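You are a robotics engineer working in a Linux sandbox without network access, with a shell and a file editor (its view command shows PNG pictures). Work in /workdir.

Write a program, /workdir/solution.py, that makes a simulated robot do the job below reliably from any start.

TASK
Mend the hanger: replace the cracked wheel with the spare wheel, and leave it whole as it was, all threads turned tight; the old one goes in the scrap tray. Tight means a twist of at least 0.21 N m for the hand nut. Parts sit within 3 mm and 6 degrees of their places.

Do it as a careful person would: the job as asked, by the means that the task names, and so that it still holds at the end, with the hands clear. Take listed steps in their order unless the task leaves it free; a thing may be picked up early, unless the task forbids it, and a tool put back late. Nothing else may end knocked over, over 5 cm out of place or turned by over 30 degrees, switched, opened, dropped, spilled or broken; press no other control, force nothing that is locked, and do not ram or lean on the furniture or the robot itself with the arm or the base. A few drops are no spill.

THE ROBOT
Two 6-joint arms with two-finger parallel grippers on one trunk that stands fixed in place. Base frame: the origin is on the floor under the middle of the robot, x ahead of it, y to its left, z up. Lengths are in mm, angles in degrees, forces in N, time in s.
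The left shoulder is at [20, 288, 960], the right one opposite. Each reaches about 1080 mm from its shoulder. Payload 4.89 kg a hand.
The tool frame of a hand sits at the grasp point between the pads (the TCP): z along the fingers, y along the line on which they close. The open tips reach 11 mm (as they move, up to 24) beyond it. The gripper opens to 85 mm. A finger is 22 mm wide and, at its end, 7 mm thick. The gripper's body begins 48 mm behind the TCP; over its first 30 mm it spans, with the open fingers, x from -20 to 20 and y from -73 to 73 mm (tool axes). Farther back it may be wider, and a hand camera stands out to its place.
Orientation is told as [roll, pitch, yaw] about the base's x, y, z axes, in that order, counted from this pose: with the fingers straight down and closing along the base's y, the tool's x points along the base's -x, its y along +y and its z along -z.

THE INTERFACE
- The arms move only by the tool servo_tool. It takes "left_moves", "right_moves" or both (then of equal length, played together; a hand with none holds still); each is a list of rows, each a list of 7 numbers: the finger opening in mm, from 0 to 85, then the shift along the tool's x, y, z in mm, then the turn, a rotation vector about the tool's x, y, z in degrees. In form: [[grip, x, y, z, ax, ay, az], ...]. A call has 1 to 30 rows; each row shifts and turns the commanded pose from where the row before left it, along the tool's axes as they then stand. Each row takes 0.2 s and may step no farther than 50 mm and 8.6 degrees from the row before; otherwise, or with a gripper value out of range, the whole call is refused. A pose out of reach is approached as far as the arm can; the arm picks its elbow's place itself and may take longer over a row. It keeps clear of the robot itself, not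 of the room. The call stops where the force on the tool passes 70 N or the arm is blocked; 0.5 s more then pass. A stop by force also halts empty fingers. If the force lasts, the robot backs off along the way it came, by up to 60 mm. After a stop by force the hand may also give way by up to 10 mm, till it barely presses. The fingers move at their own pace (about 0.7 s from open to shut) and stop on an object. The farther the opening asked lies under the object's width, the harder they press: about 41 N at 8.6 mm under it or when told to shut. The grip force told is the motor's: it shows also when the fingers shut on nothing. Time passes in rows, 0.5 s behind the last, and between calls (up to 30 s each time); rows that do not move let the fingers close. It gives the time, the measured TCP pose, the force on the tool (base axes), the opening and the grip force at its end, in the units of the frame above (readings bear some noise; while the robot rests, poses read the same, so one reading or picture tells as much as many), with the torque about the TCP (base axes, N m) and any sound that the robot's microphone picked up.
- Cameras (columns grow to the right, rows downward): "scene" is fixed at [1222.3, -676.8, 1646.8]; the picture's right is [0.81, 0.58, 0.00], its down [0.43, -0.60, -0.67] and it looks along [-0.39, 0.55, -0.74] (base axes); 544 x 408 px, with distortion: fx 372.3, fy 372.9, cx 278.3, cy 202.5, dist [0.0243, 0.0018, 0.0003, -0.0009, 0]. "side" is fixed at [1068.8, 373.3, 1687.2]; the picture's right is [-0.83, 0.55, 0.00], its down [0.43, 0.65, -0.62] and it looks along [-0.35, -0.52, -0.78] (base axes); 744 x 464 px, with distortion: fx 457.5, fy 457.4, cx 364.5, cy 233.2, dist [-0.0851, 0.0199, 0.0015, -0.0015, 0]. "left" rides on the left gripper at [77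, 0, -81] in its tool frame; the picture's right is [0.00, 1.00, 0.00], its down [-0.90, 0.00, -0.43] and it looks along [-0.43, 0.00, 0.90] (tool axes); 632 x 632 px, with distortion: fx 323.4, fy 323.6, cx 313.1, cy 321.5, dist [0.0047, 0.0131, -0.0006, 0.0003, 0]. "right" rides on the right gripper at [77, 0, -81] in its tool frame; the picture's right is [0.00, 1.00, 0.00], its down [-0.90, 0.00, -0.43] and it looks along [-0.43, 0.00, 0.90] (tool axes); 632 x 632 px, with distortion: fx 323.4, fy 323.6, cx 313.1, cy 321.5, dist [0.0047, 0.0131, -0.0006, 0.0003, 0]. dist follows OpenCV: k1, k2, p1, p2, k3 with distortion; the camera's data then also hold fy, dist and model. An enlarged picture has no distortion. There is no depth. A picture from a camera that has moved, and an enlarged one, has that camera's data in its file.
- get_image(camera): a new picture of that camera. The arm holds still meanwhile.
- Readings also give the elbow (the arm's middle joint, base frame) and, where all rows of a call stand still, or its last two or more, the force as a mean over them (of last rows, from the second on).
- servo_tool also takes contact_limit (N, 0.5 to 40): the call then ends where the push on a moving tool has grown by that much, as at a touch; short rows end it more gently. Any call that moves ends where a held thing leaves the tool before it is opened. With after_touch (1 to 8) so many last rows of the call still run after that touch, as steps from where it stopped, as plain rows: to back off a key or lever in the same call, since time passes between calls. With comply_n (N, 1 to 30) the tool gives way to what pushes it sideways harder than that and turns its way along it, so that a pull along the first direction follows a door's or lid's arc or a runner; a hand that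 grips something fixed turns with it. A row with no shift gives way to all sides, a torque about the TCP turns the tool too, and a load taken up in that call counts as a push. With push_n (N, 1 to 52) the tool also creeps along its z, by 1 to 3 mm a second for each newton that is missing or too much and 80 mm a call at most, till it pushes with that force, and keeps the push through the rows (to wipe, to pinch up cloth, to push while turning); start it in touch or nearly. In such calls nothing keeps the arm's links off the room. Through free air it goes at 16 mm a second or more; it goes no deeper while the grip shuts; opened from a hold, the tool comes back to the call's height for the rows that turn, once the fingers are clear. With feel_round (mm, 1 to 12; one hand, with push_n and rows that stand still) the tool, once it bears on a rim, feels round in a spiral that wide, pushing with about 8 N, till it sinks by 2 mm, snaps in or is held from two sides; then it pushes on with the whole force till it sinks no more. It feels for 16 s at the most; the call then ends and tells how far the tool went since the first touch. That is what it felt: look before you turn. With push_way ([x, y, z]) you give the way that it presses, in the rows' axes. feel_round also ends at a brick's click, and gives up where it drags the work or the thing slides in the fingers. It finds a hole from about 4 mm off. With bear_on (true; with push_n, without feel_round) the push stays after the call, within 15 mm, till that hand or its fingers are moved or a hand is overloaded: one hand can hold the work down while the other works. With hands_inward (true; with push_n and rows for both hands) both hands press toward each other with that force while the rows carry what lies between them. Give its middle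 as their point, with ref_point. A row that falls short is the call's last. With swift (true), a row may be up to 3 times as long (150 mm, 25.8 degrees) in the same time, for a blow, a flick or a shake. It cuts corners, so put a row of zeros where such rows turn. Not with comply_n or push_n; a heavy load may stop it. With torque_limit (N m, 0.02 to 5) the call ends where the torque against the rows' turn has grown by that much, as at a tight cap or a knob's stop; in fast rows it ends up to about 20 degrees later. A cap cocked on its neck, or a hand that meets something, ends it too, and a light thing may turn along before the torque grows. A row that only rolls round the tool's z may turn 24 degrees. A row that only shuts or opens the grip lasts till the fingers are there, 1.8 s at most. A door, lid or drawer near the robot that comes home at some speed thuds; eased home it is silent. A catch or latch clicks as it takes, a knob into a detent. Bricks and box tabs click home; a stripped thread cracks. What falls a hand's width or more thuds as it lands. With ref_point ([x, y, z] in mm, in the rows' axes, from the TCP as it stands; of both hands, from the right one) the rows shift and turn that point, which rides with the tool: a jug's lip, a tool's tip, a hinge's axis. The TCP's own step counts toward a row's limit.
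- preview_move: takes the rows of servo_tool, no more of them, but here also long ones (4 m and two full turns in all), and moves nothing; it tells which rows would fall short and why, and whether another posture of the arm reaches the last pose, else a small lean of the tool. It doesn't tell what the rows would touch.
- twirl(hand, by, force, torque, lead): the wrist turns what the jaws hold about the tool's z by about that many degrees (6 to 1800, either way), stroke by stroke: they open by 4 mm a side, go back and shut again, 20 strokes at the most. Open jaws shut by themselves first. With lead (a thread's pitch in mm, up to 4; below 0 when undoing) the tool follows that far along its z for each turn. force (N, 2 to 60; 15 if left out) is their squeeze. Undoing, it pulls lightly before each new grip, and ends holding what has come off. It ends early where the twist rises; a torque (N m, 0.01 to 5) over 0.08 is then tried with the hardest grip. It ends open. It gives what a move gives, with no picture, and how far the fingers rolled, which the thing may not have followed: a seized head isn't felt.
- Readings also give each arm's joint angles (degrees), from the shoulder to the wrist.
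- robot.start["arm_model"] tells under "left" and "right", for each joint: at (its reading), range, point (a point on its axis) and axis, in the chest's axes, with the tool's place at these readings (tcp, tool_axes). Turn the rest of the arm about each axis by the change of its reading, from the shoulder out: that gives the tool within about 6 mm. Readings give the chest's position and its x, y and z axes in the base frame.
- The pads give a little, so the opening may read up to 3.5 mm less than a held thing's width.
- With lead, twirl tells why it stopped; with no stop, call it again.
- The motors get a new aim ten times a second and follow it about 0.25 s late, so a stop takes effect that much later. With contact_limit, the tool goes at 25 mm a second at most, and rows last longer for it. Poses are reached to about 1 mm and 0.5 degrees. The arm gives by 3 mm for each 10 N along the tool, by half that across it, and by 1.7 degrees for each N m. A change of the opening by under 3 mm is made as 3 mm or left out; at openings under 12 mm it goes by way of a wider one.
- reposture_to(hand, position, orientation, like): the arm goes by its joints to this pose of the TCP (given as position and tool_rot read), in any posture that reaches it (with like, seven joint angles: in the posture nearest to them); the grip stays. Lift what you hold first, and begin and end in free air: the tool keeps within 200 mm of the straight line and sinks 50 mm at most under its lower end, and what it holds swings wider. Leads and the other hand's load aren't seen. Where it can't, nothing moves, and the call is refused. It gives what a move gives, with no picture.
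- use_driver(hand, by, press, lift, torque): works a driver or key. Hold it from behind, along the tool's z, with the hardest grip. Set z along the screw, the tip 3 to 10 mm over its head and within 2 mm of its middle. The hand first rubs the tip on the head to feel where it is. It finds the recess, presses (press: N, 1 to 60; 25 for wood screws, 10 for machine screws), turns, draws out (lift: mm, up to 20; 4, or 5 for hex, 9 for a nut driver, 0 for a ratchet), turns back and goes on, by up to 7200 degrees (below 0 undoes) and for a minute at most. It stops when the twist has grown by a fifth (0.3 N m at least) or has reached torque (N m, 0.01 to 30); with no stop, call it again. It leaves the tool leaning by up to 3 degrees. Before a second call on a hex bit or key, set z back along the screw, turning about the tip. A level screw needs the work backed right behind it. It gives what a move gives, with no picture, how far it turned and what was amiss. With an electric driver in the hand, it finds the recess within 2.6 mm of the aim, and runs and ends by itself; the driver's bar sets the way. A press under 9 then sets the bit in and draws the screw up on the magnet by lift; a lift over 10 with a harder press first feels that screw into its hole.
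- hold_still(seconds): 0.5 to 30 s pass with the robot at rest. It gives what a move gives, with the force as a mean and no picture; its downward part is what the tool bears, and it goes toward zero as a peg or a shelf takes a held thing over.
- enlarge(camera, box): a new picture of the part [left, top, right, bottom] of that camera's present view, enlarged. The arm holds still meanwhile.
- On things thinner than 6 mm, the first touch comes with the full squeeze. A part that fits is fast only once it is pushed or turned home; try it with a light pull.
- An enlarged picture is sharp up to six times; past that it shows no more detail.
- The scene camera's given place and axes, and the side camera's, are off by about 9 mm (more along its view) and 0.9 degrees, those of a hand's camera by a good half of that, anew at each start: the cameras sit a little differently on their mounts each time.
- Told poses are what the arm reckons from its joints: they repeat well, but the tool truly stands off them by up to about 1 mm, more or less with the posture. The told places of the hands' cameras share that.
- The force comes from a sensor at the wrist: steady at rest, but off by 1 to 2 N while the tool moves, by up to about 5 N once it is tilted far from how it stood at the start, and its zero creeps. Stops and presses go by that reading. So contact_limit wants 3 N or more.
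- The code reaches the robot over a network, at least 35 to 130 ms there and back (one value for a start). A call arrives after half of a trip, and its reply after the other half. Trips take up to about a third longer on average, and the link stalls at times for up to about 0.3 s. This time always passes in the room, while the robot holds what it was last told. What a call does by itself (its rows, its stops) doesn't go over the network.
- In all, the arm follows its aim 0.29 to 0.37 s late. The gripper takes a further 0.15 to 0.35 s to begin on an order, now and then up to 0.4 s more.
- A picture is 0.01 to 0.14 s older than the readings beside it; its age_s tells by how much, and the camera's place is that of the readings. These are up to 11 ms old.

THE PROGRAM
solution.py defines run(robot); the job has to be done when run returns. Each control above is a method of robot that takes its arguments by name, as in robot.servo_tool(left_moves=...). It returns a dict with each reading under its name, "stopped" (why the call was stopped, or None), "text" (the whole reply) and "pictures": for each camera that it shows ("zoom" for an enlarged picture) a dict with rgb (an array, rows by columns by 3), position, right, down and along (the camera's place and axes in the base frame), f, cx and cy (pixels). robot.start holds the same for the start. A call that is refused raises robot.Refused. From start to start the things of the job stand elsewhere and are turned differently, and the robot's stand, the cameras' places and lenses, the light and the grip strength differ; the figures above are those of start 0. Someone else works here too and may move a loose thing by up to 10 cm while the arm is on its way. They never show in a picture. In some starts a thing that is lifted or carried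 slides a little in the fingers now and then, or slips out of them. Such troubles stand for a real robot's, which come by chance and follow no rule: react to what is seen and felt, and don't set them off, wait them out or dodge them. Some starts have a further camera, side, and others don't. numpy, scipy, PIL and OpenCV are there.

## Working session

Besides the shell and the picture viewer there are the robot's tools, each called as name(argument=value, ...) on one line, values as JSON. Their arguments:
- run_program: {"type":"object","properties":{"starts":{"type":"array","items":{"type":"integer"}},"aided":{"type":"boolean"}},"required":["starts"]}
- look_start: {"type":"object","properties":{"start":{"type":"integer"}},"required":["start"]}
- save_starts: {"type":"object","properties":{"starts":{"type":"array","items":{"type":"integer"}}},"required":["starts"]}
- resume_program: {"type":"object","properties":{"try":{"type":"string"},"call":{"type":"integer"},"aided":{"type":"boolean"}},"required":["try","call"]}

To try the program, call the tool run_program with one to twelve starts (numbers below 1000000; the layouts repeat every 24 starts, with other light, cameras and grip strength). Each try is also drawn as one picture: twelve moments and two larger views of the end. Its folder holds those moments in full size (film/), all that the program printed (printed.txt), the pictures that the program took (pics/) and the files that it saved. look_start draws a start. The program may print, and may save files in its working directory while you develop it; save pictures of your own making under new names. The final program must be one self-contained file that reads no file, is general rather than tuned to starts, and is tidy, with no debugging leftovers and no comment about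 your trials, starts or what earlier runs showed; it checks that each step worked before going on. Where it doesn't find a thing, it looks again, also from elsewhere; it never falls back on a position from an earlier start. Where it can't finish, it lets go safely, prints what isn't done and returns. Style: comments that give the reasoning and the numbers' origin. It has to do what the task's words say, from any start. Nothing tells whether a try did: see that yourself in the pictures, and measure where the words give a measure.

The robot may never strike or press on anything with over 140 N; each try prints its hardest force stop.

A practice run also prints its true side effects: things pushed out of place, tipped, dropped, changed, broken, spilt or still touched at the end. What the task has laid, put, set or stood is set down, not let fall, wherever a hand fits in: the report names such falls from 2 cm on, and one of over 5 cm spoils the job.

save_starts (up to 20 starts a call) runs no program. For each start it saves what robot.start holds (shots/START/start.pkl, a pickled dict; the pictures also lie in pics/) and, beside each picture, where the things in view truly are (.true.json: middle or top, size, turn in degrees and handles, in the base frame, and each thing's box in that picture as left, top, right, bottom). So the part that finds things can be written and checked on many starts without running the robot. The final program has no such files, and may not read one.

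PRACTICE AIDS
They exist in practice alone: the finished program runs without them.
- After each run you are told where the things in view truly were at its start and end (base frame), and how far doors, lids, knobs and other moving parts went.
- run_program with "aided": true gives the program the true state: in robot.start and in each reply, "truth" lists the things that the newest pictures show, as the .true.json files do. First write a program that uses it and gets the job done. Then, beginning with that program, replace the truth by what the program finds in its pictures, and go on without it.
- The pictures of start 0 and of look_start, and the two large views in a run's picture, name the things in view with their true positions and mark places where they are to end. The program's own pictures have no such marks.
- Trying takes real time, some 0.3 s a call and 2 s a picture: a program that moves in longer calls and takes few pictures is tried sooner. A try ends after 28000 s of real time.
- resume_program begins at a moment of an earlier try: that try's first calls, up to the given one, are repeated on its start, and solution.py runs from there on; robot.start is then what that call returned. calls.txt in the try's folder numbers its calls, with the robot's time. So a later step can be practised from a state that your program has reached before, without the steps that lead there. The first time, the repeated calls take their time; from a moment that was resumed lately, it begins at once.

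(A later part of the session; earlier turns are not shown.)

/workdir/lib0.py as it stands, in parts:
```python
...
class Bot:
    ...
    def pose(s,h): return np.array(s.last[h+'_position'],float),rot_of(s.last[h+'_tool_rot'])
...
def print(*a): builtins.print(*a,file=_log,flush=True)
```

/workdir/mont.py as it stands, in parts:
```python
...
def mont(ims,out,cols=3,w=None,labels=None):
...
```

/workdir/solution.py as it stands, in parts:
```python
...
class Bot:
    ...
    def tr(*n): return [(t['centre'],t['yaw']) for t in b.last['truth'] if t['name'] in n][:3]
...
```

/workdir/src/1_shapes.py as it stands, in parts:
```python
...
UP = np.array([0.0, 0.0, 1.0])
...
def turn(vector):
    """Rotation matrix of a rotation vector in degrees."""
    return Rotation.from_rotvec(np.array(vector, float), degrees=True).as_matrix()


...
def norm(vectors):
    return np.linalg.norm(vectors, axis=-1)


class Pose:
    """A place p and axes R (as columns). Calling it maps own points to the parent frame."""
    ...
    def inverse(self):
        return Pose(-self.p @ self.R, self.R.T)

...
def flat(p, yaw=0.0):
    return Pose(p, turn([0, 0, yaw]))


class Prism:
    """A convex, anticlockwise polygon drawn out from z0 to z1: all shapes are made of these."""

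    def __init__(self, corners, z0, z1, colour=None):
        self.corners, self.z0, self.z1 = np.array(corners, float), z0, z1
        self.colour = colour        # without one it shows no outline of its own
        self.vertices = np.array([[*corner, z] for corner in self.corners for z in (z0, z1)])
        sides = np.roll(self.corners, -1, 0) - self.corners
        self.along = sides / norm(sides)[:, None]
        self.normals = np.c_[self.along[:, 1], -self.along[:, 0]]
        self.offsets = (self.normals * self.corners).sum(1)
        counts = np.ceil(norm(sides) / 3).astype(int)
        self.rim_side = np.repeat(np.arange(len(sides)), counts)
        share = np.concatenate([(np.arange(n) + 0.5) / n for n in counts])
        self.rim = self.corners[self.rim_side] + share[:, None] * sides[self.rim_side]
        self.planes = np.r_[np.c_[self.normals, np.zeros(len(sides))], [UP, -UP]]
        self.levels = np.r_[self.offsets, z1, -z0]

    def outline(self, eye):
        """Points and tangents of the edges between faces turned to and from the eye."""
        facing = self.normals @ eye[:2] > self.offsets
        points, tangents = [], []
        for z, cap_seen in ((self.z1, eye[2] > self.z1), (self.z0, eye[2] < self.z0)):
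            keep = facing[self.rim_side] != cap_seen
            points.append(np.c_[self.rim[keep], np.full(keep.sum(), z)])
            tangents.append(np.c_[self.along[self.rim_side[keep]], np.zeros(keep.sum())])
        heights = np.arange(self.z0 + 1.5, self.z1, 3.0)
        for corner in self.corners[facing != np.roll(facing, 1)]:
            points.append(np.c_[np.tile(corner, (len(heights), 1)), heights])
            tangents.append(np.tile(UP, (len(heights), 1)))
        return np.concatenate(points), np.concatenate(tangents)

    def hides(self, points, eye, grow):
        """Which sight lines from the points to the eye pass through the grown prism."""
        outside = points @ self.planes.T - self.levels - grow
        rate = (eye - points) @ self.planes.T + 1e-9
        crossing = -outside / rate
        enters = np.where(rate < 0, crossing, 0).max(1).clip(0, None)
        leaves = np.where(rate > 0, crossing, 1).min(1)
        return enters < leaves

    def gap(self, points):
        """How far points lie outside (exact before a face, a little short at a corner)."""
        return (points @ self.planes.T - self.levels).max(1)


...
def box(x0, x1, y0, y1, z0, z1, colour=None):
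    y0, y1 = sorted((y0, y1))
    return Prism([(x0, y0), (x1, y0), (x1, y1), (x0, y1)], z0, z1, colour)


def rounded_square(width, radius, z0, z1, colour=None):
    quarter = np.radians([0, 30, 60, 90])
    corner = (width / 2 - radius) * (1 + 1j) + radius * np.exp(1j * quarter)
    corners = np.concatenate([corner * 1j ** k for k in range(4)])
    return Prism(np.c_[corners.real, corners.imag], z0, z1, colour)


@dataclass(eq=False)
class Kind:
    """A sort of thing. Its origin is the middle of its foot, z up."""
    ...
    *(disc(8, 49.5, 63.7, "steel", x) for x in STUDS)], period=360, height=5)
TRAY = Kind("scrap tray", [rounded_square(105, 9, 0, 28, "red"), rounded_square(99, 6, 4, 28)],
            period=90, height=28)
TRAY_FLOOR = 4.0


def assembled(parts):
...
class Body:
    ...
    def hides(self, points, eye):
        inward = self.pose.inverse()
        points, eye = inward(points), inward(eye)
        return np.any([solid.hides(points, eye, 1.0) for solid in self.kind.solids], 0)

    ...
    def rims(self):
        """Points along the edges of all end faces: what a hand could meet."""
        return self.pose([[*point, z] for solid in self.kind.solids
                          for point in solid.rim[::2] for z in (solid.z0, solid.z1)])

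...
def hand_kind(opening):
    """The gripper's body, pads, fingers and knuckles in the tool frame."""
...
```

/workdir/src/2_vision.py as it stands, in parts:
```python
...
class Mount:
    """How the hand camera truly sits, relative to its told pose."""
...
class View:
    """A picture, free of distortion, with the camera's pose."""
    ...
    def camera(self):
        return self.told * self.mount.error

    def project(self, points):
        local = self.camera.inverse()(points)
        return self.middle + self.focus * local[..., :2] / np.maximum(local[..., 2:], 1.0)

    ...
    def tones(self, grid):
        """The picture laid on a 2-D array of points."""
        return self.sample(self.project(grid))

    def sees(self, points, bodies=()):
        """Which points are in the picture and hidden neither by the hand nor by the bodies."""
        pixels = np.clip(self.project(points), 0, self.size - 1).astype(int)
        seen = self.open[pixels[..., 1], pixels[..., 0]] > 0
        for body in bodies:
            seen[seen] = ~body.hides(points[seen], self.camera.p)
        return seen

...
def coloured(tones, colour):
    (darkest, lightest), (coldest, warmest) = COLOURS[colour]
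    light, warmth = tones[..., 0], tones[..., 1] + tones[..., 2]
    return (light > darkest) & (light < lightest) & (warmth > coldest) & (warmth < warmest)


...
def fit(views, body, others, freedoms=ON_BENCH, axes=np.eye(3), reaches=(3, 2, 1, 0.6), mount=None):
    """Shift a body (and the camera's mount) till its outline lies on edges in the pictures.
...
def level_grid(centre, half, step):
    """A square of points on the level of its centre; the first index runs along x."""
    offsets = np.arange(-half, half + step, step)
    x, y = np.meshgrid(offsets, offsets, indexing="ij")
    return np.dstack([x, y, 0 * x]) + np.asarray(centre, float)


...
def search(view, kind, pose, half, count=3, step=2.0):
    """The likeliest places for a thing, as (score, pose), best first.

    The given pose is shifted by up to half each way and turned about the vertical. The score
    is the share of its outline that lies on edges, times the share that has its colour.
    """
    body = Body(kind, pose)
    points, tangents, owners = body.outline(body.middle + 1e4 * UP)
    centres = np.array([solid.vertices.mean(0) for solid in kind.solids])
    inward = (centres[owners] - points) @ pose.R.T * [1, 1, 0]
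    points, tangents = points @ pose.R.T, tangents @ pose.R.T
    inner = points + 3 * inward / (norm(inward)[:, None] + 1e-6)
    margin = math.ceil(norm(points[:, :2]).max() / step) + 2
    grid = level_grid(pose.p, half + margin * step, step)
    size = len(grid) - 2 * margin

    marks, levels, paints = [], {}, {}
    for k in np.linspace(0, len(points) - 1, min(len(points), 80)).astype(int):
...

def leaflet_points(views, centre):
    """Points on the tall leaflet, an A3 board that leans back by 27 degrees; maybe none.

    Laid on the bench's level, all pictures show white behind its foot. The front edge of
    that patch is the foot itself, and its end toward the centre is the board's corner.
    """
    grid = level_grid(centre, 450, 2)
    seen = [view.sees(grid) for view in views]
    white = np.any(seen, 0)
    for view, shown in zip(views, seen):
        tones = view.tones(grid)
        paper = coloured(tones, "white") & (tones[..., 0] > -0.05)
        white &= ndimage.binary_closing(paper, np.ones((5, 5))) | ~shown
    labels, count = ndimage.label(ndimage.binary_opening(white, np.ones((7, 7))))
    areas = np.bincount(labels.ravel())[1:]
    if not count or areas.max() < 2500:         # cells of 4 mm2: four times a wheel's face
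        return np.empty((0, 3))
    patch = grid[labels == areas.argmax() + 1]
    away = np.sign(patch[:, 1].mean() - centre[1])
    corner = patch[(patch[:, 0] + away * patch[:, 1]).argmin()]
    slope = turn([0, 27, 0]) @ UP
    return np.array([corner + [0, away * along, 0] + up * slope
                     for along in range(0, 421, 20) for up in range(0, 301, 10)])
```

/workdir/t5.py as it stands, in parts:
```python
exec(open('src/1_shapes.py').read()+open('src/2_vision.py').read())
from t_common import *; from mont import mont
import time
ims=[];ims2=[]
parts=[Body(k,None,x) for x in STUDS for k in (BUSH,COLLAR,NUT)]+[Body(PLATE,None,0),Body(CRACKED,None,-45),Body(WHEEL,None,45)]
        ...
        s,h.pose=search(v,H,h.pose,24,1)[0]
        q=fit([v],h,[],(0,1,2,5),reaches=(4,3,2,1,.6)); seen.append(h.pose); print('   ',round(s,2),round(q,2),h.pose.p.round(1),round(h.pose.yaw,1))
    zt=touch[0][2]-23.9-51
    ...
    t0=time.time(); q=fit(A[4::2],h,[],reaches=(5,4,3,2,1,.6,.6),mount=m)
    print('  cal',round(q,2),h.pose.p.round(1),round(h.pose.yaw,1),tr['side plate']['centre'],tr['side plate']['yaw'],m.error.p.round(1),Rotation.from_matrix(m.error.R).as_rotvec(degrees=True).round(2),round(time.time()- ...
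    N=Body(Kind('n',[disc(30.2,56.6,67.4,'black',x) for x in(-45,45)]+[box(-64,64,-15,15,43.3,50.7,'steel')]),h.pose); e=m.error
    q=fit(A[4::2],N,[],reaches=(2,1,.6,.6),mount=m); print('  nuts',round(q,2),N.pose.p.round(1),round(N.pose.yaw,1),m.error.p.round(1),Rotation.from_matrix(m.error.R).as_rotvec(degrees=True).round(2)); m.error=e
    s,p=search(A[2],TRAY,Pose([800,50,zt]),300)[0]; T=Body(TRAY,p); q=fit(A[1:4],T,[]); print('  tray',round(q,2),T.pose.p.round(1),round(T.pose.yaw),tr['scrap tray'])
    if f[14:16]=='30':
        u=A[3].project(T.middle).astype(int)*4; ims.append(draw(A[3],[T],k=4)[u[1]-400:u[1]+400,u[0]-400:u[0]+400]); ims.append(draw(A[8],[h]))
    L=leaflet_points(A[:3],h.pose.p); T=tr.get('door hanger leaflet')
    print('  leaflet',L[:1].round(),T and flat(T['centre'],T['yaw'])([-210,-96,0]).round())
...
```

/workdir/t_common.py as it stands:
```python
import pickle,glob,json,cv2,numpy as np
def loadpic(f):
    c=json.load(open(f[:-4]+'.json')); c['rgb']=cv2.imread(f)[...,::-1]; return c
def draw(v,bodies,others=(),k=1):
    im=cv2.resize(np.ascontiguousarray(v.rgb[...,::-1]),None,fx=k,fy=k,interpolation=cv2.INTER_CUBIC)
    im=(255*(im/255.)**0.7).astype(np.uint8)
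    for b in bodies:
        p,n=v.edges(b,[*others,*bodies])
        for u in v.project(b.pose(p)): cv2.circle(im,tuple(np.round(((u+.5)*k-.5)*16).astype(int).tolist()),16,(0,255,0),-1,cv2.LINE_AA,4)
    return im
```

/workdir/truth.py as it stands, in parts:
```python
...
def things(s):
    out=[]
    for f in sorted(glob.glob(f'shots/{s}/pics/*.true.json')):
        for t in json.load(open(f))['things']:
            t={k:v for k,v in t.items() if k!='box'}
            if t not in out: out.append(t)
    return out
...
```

View /tmp/a.png

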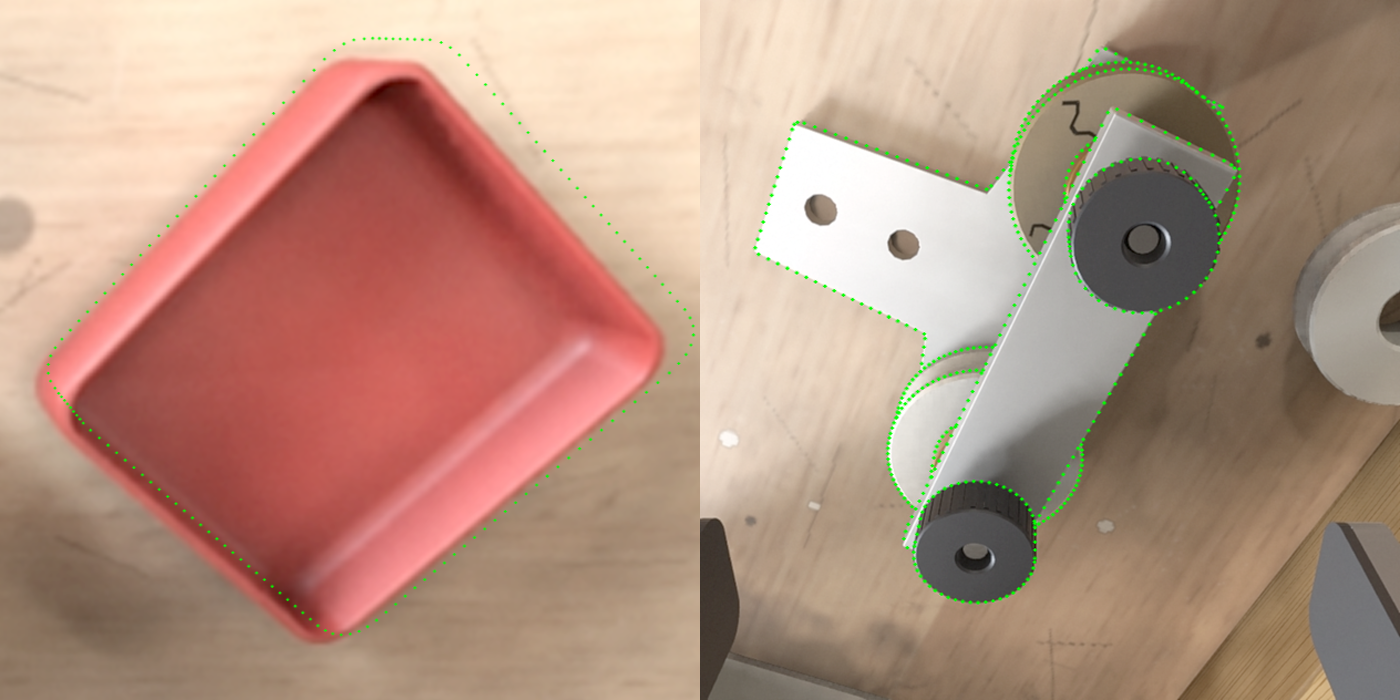

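View /tmp/b.png

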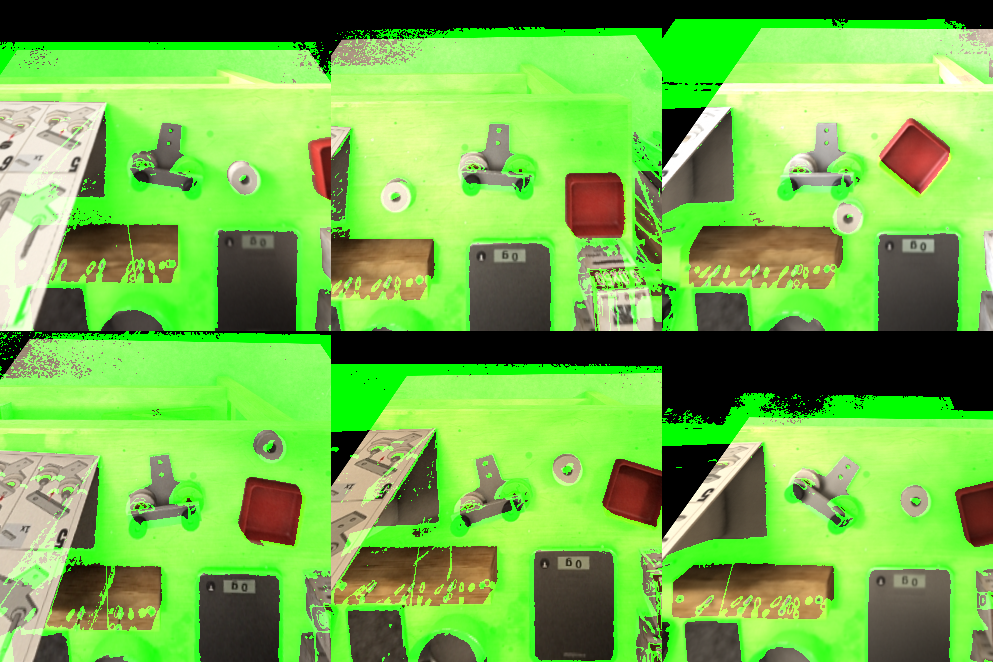

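```bash
cd /workdir && python3 - <<'E'
s=open('src/1_shapes.py').read()
a=s.index('def rounded_square'); b=s.index('@dataclass(eq=False)\nclass Kind')
s=s[:a]+s[b:]
a=s.index('TRAY = Kind'); b=s.index('TRAY_FLOOR')
s=s[:a]+'''TRAY = Kind("scrap tray", [
    *(box(-45, 45, y, y + 3, 3, 27.5, "red") for y in (-52.5, 49.5)),
    *(box(x, x + 3, -45, 45, 3, 27.5, "red") for x in (-52.5, 49.5)),
    box(-50, 50, -50, 50, 0, 4)], period=90, height=28)
'''+s[b:]
open('src/1_shapes.py','w').write(s)
s=open('src/2_vision.py').read()
s=s.replace('''    centres = np.array([solid.vertices.mean(0) for solid in kind.solids])
''','''    centres = np.array([solid.vertices.mean(0) * (kind is not TRAY) for solid in kind.solids])
''')
a=s.index('def leaflet_points')
s=s[:a]+'''def leaflet_points(views, centre):
    """Points on the tall leaflet, an A3 board that faces the robot and leans back by 27 degrees.

    It is found by the two edges that meet in its lower corner on the centre's side: white
    within, darker without. Where nothing fits that, there are no points.
    """
    grid = level_grid(centre, 480, 5)[50:-50]
    away = np.where(grid[..., 1:2] > centre[1], 1, -1)
    best, points = 0.4, np.empty((0, 3))
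    for yaw in range(-9, 10, 3):
        axes = turn([0, 0, yaw]) @ turn([0, 27, 0])
        along, up = away * axes[:, 1], axes[:, 2]
        marks = [(k * up, along) for k in range(20, 300, 36)]
        marks += [(k * along, up) for k in range(15, 100, 25)]
        hits, looks = np.zeros((2, *grid.shape[:2]))
        for view in views:
            for offset, inward in marks:
                within, without = (view.tones(grid + offset + k * inward) for k in (5, -5))
                seen = view.sees(grid + offset)
                step = np.clip((within - without) @ np.float32([1, -1, -1]) / 0.3, 0, 1)
                hits += seen * step * coloured(within, "white")
                looks += seen
        score = hits / np.maximum(looks, 1.5 * len(marks))
        at = np.unravel_index(score.argmax(), score.shape)
        if score[at] > best:
            best = score[at]
            points = np.array([grid[at] + a * along[at] + b * up
                               for a in range(0, 421, 20) for b in range(0, 301, 10)])
    note("leaflet", best, points[:1])  #dev
    return points


'''
open('src/2_vision.py','w').write(s)
s=open('t5.py').read()
s=s.replace("import time","import time\nnote=print").replace("print('   ',round(s,2)","0 and print('   ',round(s,2)").replace("print('  cal'","0 and print('  cal'").replace("print('  nuts'","0 and print('  nuts'")
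s=s.replace("L=leaflet_points(A[:3],h.pose.p); T=tr.get('door hanger leaflet')","from truth import things; t0=time.time(); L=leaflet_points(A[:3],h.pose.p); T=[t for t in things(int(f[14:16])%24) if 'leafl' in t['name']][0]; print(time.time()-t0)")
s=s.replace("tr['scrap tray'])","tr['scrap tray']['centre'],round(s,2))").replace("=='30'","in('30','35')").replace("; ims.append(draw(A[8],[h]))","")
open('t5.py','w').write(s)
E
python3 t5.py
```

```text
25 874.0 [0.57, 0.38, 0.37]
  tray 0.75 [786.8 268.7 860. ] 8 [788.0, 268.0, 874.0] 0.93
leaflet 0.9662575193813869 [[ 667.22150821 -190.87646252  860.        ]]
0.7420039176940918
  leaflet [[ 667. -191.  860.]] [ 667. -192.  993.]
27 862.0 [0.63, 0.37, 0.35]
  tray 0.53 [881.  117.1 860.5] 4 [883.0, 116.0, 874.0] 0.95
leaflet 0.9583333333333334 [[ 740.70377214 -358.84775503  860.5       ]]
0.8060381412506104
  leaflet [[ 741. -359.  860.]] [ 736. -361.  993.]
30 878.0 [0.67, 0.48, 0.4]
  tray 0.54 [807.9 -55.5 859.8] 51 [811.0, -57.0, 874.0] 0.83
leaflet 1.0 [[ 722.01409009 -420.60261939  859.8       ]]
1.0592987537384033
  leaflet [[ 722. -421.  860.]] [ 720. -420.  993.]
35 870.0 [0.68, 0.41, 0.37]
  tray 0.54 [885.7 111.6 861.4] 79 [888.0, 112.0, 874.0] 0.83
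leaflet 0.9871883217026206 [[ 791.07043269 -222.90124762  861.4       ]]
0.8784761428833008
  leaflet [[ 791. -223.  861.]] [ 788. -221.  993.]
36 858.0 [0.69, 0.43, 0.42]
  tray 0.68 [797.2  70.4 860.3] 73 [798.0, 71.0, 874.0] 0.89
leaflet 0.9605212449096143 [[ 672.47963808 -322.53489285  860.3       ]]
0.8628497123718262
  leaflet [[ 672. -323.  860.]] [ 673. -320.  993.]
45 869.0 [0.67, 0.4, 0.39]
  tray 0.5 [745.2 100.6 860. ] 13 [746.0, 101.0, 874.0] 0.91
leaflet 0.9402981907129287 [[ 611.31050893 -339.79078363  860.        ]]
0.7714271545410156
  leaflet [[ 611. -340.  860.]] [ 615. -342.  993.]
```

View /tmp/a.png

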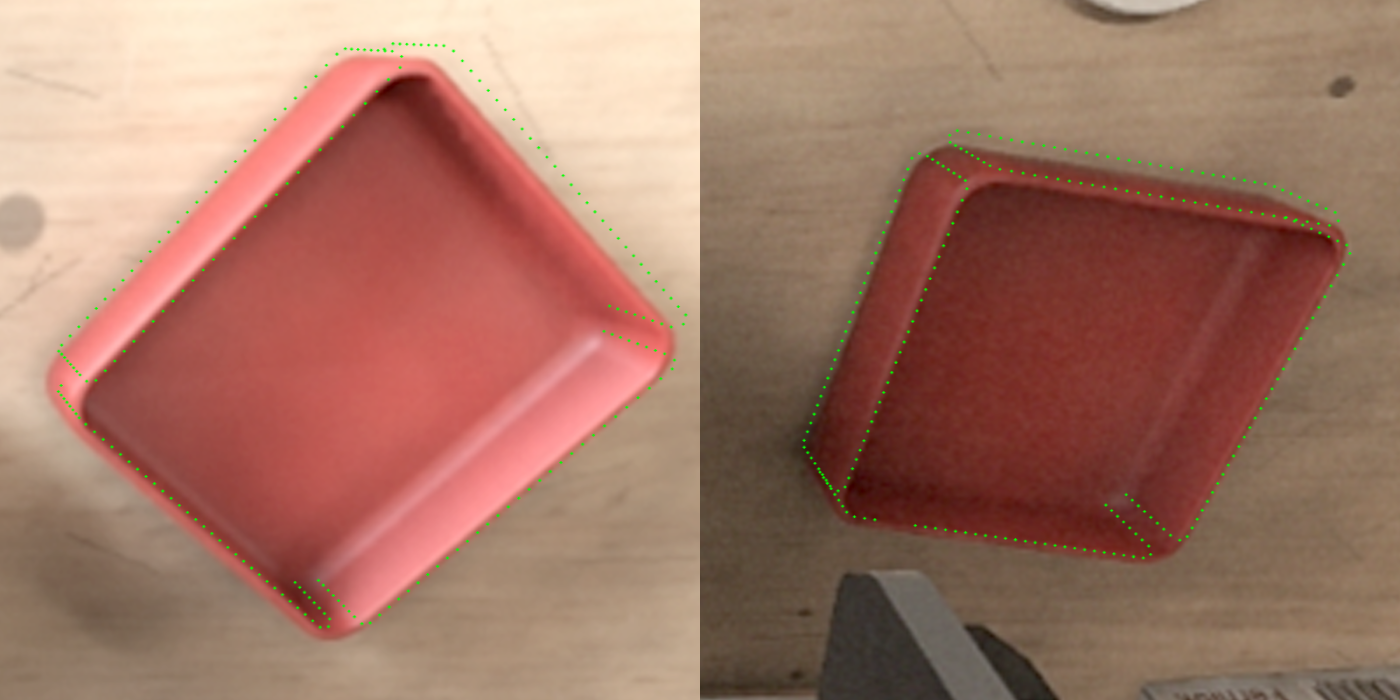

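```bash
cd /workdir && python3 - <<'E'
s=open('src/1_shapes.py').read()
a=s.index('class Prism'); b=s.index('    def hides(self, points, eye, grow):')
s=s[:a]+'''class Prism:
    """A convex, anticlockwise polygon drawn out from z0 to z1: all shapes are made of these."""

    def __init__(self, corners, z0, z1, colour=None, taper=0.0):
        self.corners, self.z0, self.z1, self.taper = np.array(corners, float), z0, z1, taper
        self.colour = colour        # without one it shows no outline of its own
        self.vertices = np.r_[self.section(self.corners, z0), self.section(self.corners, z1)]
        sides = np.roll(self.corners, -1, 0) - self.corners
        self.along = np.c_[sides / norm(sides)[:, None], np.zeros(len(sides))]
        counts = np.ceil(norm(sides) / 3).astype(int)
        self.rim_side = np.repeat(np.arange(len(sides)), counts)
        share = np.concatenate([(np.arange(n) + 0.5) / n for n in counts])
        self.rim = self.corners[self.rim_side] + share[:, None] * sides[self.rim_side]
        walls, top = np.cross(self.along, UP), self.section(self.corners, z1)
        walls[:, 2] = -(walls * top).sum(1) * taper / (z1 - z0)
        self.planes = np.r_[walls, [UP, -UP]]
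        self.levels = np.r_[(walls * top).sum(1), z1, -z0]

    def section(self, points, z):
        """Points of the polygon at a height; toward the foot it shrinks by the taper."""
        size = 1 - self.taper * (self.z1 - z) / (self.z1 - self.z0)
        return np.c_[points * size, np.full(len(points), z)]

    def outline(self, eye):
        """Points and tangents of the edges between faces turned to and from the eye."""
        *facing, top_seen, foot_seen = self.planes @ eye > self.levels
        facing, points, tangents = np.array(facing), [], []
        for z, seen in ((self.z1, top_seen), (self.z0, foot_seen)):
            keep = facing[self.rim_side] != seen
            points.append(self.section(self.rim[keep], z))
            tangents.append(self.along[self.rim_side[keep]])
        corners = self.corners[facing != np.roll(facing, 1)]
        for z in np.arange(self.z0 + 1.5, self.z1, 3.0):
            points.append(self.section(corners, z))
            tangents.append(np.tile(UP, (len(corners), 1)))
        return np.concatenate(points), np.concatenate(tangents)

'''+s[b:]
s=s.replace('''@dataclass(eq=False)
class Kind''','''def rounded_square(width, radius):
    quarter = np.radians([0, 30, 60, 90])
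    corner = (width / 2 - radius) * (1 + 1j) + radius * np.exp(1j * quarter)
    corners = np.concatenate([corner * 1j ** k for k in range(4)])
    return np.c_[corners.real, corners.imag]


@dataclass(eq=False)
class Kind''')
a=s.index('TRAY = Kind'); b=s.index('TRAY_FLOOR')
s=s[:a]+'''TRAY = Kind("scrap tray", [Prism(rounded_square(105, 9), 0.5, 27.5, "red", taper=0.09)],
            period=90, height=28)
'''+s[b:]
s=s.replace('''        return self.pose([[*point, z] for solid in self.kind.solids
                          for point in solid.rim[::2] for z in (solid.z0, solid.z1)])''','''        return self.pose(np.concatenate([solid.section(solid.rim[::2], solid.z1)
                                         for solid in self.kind.solids]))''').replace("Points along the edges of all end faces: what a hand could meet.","Points round the upper edges: what a hand coming from above could meet.")
open('src/1_shapes.py','w').write(s)
s=open('src/2_vision.py').read()
s=s.replace(" * (kind is not TRAY)","")
open('src/2_vision.py','w').write(s)
s=open('t5.py').read()
s=s.replace("    if f[14:16]in('30'","""    for w,tp in ((105,.06),(105,.09),(105,.12),(104,.09),(103,.06)):
        B=Body(Kind('t',[Prism(rounded_square(w,9),.5,27.5,'red',tp)]),flat([*tr['scrap tray']['centre'][:2],zt],tr['scrap tray']['yaw'])); print(round(fit(A[1:4],B,[]),2),end=' ')
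    if f[14:16]in('30'""")
open('t5.py','w').write(s)
E
python3 t5.py | grep -v '^  leaflet'
```

```text
25 874.0 [0.57, 0.38, 0.37]
  tray 0.58 [785.1 265.8 860. ] 8 [788.0, 268.0, 874.0] 1.0
0.64 0.58 0.52 0.55 0.64 leaflet 0.9662575193813869 [[ 667.22150821 -190.87646252  860.        ]]
0.7295613288879395
27 862.0 [0.63, 0.38, 0.35]
  tray 0.67 [879.4 116.  860.5] 1 [883.0, 116.0, 874.0] 1.0
0.66 0.69 0.67 0.69 0.7 leaflet 0.9583333333333334 [[ 740.70377214 -358.84775503  860.5       ]]
0.7335937023162842
30 878.0 [0.67, 0.48, 0.4]
  tray 0.62 [808.1 -55.3 859.8] 51 [811.0, -57.0, 874.0] 0.97
0.68 0.62 0.51 0.7 0.74 leaflet 1.0 [[ 722.01409009 -420.60261939  859.8       ]]
1.124068260192871
35 870.0 [0.68, 0.41, 0.37]
  tray 0.88 [886.  110.8 861.4] 80 [888.0, 112.0, 874.0] 1.0
0.91 0.88 0.65 0.74 0.82 leaflet 0.9871883217026206 [[ 791.07043269 -222.90124762  861.4       ]]
0.7192039489746094
36 858.0 [0.69, 0.43, 0.41]
  tray 0.81 [795.6  69.2 860.3] 73 [798.0, 71.0, 874.0] 1.0
0.85 0.81 0.58 0.73 0.82 leaflet 0.9605212449096143 [[ 672.47963808 -322.53489285  860.3       ]]
0.7563662528991699
45 869.0 [0.67, 0.4, 0.39]
  tray 0.5 [742.3  99.1 860. ] 11 [746.0, 101.0, 874.0] 1.0
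0.6 0.65 0.46 0.47 0.63 leaflet 0.9402981907129287 [[ 611.31050893 -339.79078363  860.        ]]
1.1014900207519531
```

```bash
cd /workdir && cat > t6.py <<'E'
exec(open('src/1_shapes.py').read()+open('src/2_vision.py').read())
from t_common import *; from mont import mont
ims=[]
f='runs/010_start30/data.pkl'
d,touch=pickle.load(open(f,'rb'))
m=Mount(); A=[View(x[1],m,Body(hand_kind(x[3]),Pose(*x[2]))) for x in d]
tr={t['name']:t for x in d for t in x[4] if 'centre' in t}
m.error=Pose([2.3,-4.9,5.1],turn([.2,-.38,0]))
T=flat([*tr['scrap tray']['centre'][:2],860],tr['scrap tray']['yaw'])
for z in (28,0):
  for v in (A[1],A[5],A[7]):
    g=T(level_grid([0,0,z],65,.25))
    o=cv2.remap(v.rgb[...,::-1].copy(),np.float32(v.project(g)),None,2)
    for k in (-52.5,-45,45,52.5): o[int((k+65)*4),::3]=255;o[::3,int((k+65)*4)]=255
    ims.append(o); print(T.inverse()(v.camera.p).round())
mont(ims,'/tmp/a.png',3)
E
python3 t6.py
```

```text
[-183. -173.  414.]
[122. -50. 225.]
[ 46. -81. 214.]
[-183. -173.  414.]
[122. -50. 225.]
[ 46. -81. 214.]
```

View /tmp/a.png

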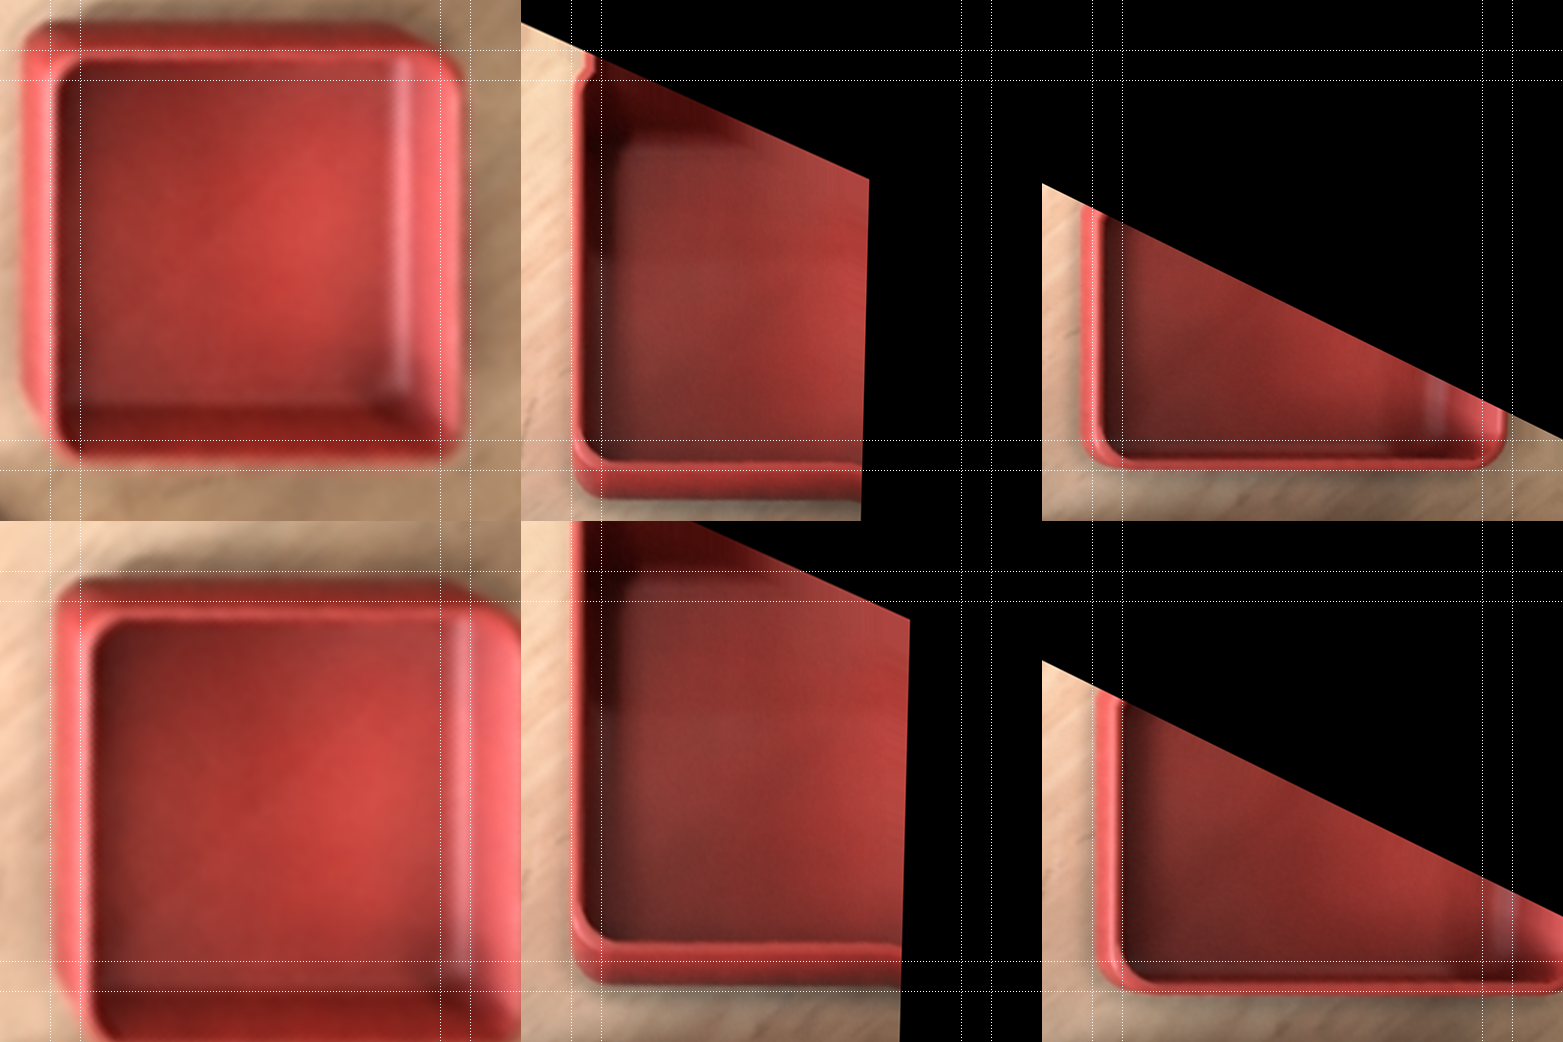

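```bash
cd /workdir && python3 - <<'E'
s=open('src/1_shapes.py').read()
a=s.index('class Prism'); b=s.index('    def hides(self, points, eye, grow):')
s=s[:a]+'''def raised(points, z):
    return np.c_[points, np.full(len(points), z)]


class Prism:
    """A convex, anticlockwise polygon drawn out from z0 to z1: all shapes are made of these."""

    def __init__(self, corners, z0, z1, colour=None):
        self.corners, self.z0, self.z1 = np.array(corners, float), z0, z1
        self.colour = colour        # without one it shows no outline of its own
        self.vertices = np.r_[raised(self.corners, z0), raised(self.corners, z1)]
        sides = np.roll(self.corners, -1, 0) - self.corners
        self.along = raised(sides / norm(sides)[:, None], 0)
        counts = np.ceil(norm(sides) / 3).astype(int)
        self.rim_side = np.repeat(np.arange(len(sides)), counts)
        share = np.concatenate([(np.arange(n) + 0.5) / n for n in counts])
        self.rim = self.corners[self.rim_side] + share[:, None] * sides[self.rim_side]
        walls = np.cross(self.along, UP)
        self.planes = np.r_[walls, [UP, -UP]]
        self.levels = np.r_[(walls[:, :2] * self.corners).sum(1), z1, -z0]

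    def outline(self, eye):
        """Points and tangents of the edges between faces turned to and from the eye."""
        *facing, top_seen, foot_seen = self.planes @ eye > self.levels
        facing, points, tangents = np.array(facing), [], []
        for z, seen in ((self.z1, top_seen), (self.z0, foot_seen)):
            keep = facing[self.rim_side] != seen
            points.append(raised(self.rim[keep], z))
            tangents.append(self.along[self.rim_side[keep]])
        corners = self.corners[facing != np.roll(facing, 1)]
        for z in np.arange(self.z0 + 1.5, self.z1, 3.0):
            points.append(raised(corners, z))
            tangents.append(np.tile(UP, (len(corners), 1)))
        return np.concatenate(points), np.concatenate(tangents)

'''+s[b:]
a=s.index('TRAY = Kind'); b=s.index('TRAY_FLOOR')
s=s[:a]+'''TRAY = Kind("scrap tray", [Prism(rounded_square(103, 8), 1.5, 27.5, "red")], period=90, height=28)
'''+s[b:]
open('src/1_shapes.py','w').write(s)
s=open('t5.py').read()
s=s.replace("for w,tp in ((105,.06),(105,.09),(105,.12),(104,.09),(103,.06)):","for w,tp in ((103,1.5),(102,1.5),(103,4),(104,5)):").replace("Prism(rounded_square(w,9),.5,27.5,'red',tp)","Prism(rounded_square(w,8),tp,27.5,'red')")
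open('t5.py','w').write(s)
E
python3 t5.py | grep -v '^  leaflet' | cut -c1-80; sed -n '/^def run/,$p' runs/009_start24/solution.py; sed -n '/^def run/,$p' runs/008_start0/solution.py; cut -c1-260 runs/008_start0/log.txt | head -40
```

```text
25 874.0 [0.57, 0.38, 0.37]
  tray 0.76 [787.3 269.6 860. ] 8 [788.0, 268.0, 874.0] 1.0
0.76 0.71 0.74 0.75 leaflet 0.9662575193813869 [[ 667.22150821 -190.87646252  86
1.2237040996551514
27 862.0 [0.63, 0.38, 0.35]
  tray 0.63 [882.7 117.6 860.5] 0 [883.0, 116.0, 874.0] 1.0
0.64 0.75 0.69 0.66 leaflet 0.9583333333333334 [[ 740.70377214 -358.84775503  86
0.7729606628417969
30 878.0 [0.67, 0.48, 0.4]
  tray 0.8 [810.7 -56.6 859.8] 51 [811.0, -57.0, 874.0] 1.0
0.78 0.91 0.83 0.75 leaflet 1.0 [[ 722.01409009 -420.60261939  859.8       ]]
1.108496904373169
35 870.0 [0.68, 0.41, 0.37]
  tray 0.95 [889.1 112.1 861.4] 80 [888.0, 112.0, 874.0] 1.0
0.95 0.96 0.96 0.92 leaflet 0.9871883217026206 [[ 791.07043269 -222.90124762  86
0.6998722553253174
36 858.0 [0.69, 0.43, 0.41]
  tray 0.9 [797.9  71.1 860.3] 73 [798.0, 71.0, 874.0] 1.0
0.9 0.94 0.94 0.87 leaflet 0.9605212449096143 [[ 672.47963808 -322.53489285  860
1.043964147567749
45 869.0 [0.67, 0.4, 0.39]
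  tray 0.73 [745.  100.6 860. ] 13 [746.0, 101.0, 874.0] 1.0
0.74 0.73 0.65 0.61 leaflet 0.9402981907129287 [[ 611.31050893 -339.79078363  86
0.7667930126190186
def run(robot):
    b=Bot(robot)
    h='right'; t0=time.time()
    def tr(*n): return [(t['centre'],t['yaw']) for t in b.last['truth'] if t['name'] in n][:2]
    N=[830.7,-58.2]
    az=-35; R=rot_of([0,-30,az]); d=R[:,2]
    T=np.array([762,-102.5,865+5.5])-d*23.4
    b.go('left',T+[0,0,100],[0,-30,az],0)
    b.go('left',T+[0,0,8],[0,-30,az],0)
    b.go('left',T-[0,0,5],[0,-30,az],0,step=1,contact_limit=4)
    o=b.call('servo_tool',left_moves=[[0,0,0,0,0,0,0]]*6,push_n=20,push_way=[float(v) for v in R.T@[0,0,-1]],bear_on=True)
    b.show('left'); print(extra(o))
    b.go(h,[700,-200,1150],[0,0,-90],45)
    b.go(h,[*N,1030],[0,0,-180],45)
    b.fine(h,[*N,938],[0,0,-180],45)
    b.grip(h,0)
    b.pic('scene'); b.pic('side'); b.pic('left')
    print('real',time.time()-t0)
    def seq(step,n,lim):
        out=[]
        for k in range(n):
            o=b.call('servo_tool',right_moves=[[0,0,0,0,0,0,step]]+[[0,0,0,0,0,0,0]]*2)
            out.append((o['right_tool_rot'][2],o['right_torque'][2]))
            if abs(o['right_torque'][2])>lim or o['stopped']: break
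        print(out,extra(o)); b.pic(h); print(tr('hand nut','hanger frame'),o['left_force'])
    seq(-3,25,1)
    seq(3,28,.45)
    seq(-3,10,1)
    print('real',time.time()-t0, b.last['t'])
def run(robot):
    b=Bot(robot)
    h='right'
    def tr(*n): return [(t['centre'],t['yaw']) for t in b.last['truth'] if t['name'] in n][:2]
    N=[831.5,-57.7]
    b.grip(h,42)
    b.fine(h,[*N,938],[0,0,120],42)
    b.grip(h,0)
    for k in range(40):
        o=b.call('servo_tool',right_moves=[[0,0,0,0,0,0,4]]+[[0,0,0,0,0,0,0]]*2)
        if k%3==0: b.pic(h)
        print(o['right_tool_rot'][2],o['right_torque'][2],o['right_gripper_force'],tr('hand nut','hanger frame') if k%3==0 else '')
grip 42 t 449.8 [831.0, -58.5, 950.8] [-0.1, 0.1, 134.9] F [0.2, -0.2, 0.1] T [0.05, 0.04, 0.01] w 42.8 0.0 None
fine2 [831.5 -57.7 938. ] t 453.4 [831.8, -58.0, 938.1] [-0.1, 0.2, 120.0] F [-0.1, 0.2, 0.2] T [-0.02, 0.01, 0.0] w 42.4 0.1 None
grip 0 t 455.0 [831.7, -58.1, 938.0] [-0.1, 0.2, 120.0] F [-0.9, -0.8, 0.5] T [-0.07, -0.03, -0.03] w 29.6 41.4 None
116.4 0.16 40.7 [([796.0, -101.0, 892.0], -93.0), ([832.0, -58.0, 920.0], 37.0)]
112.6 0.21 40.4 
108.3 0.18 41.0 
104.5 0.16 40.9 [([790.0, -94.0, 892.0], -103.0), ([832.0, -58.0, 920.0], 27.0)]
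100.3 0.1 40.7 
96.3 0.15 40.7 
92.6 0.15 40.3 [([783.0, -85.0, 892.0], -114.0), ([832.0, -57.0, 920.0], 15.0)]
88.5 0.14 41.2 
84.6 0.17 40.6 
80.5 0.18 41.2 [([779.0, -75.0, 892.0], -125.0), ([832.0, -58.0, 920.0], 3.0)]
76.4 0.11 41.2 
72.3 0.08 41.0 
68.5 0.14 41.1 [([776.0, -65.0, 892.0], -136.0), ([832.0, -58.0, 920.0], -8.0)]
64.5 0.12 41.0 
60.4 0.12 40.9 
56.4 0.19 40.6 [([776.0, -54.0, 892.0], -147.0), ([832.0, -58.0, 920.0], -20.0)]
52.2 0.07 41.4 
48.4 0.19 40.7 
44.6 0.12 40.5 [([778.0, -43.0, 892.0], -159.0), ([832.0, -58.0, 920.0], -31.0)]
40.3 0.11 40.4 
36.7 0.13 40.2 
32.4 0.14 41.4 [([782.0, -33.0, 892.0], -170.0), ([832.0, -58.0, 920.0], -43.0)]
28.6 0.18 41.0 
24.3 0.06 40.5 
20.6 0.11 41.3 [([787.0, -24.0, 892.0], 179.0), ([832.0, -58.0, 920.0], -55.0)]
16.4 0.08 40.9 
12.3 0.22 40.4 
8.4 0.18 40.7 [([795.0, -15.0, 892.0], 167.0), ([832.0, -58.0, 920.0], -67.0)]
4.5 0.16 41.1 
0.7 0.16 40.9 
-3.7 0.1 40.8 [([805.0, -9.0, 892.0], 156.0), ([832.0, -58.0, 920.0], -79.0)]
-7.4 0.15 40.6 
-11.6 0.15 41.0 
-15.4 0.18 40.7 [([815.0, -4.0, 892.0], 144.0), ([832.0, -58.0, 920.0], -90.0)]
-19.5 0.18 41.0 
-23.4 0.2 40.9 
-27.5 0.17 40.9 [([825.0, -2.0, 892.0], 133.0), ([832.0, -58.0, 920.0], -102.0)]
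```

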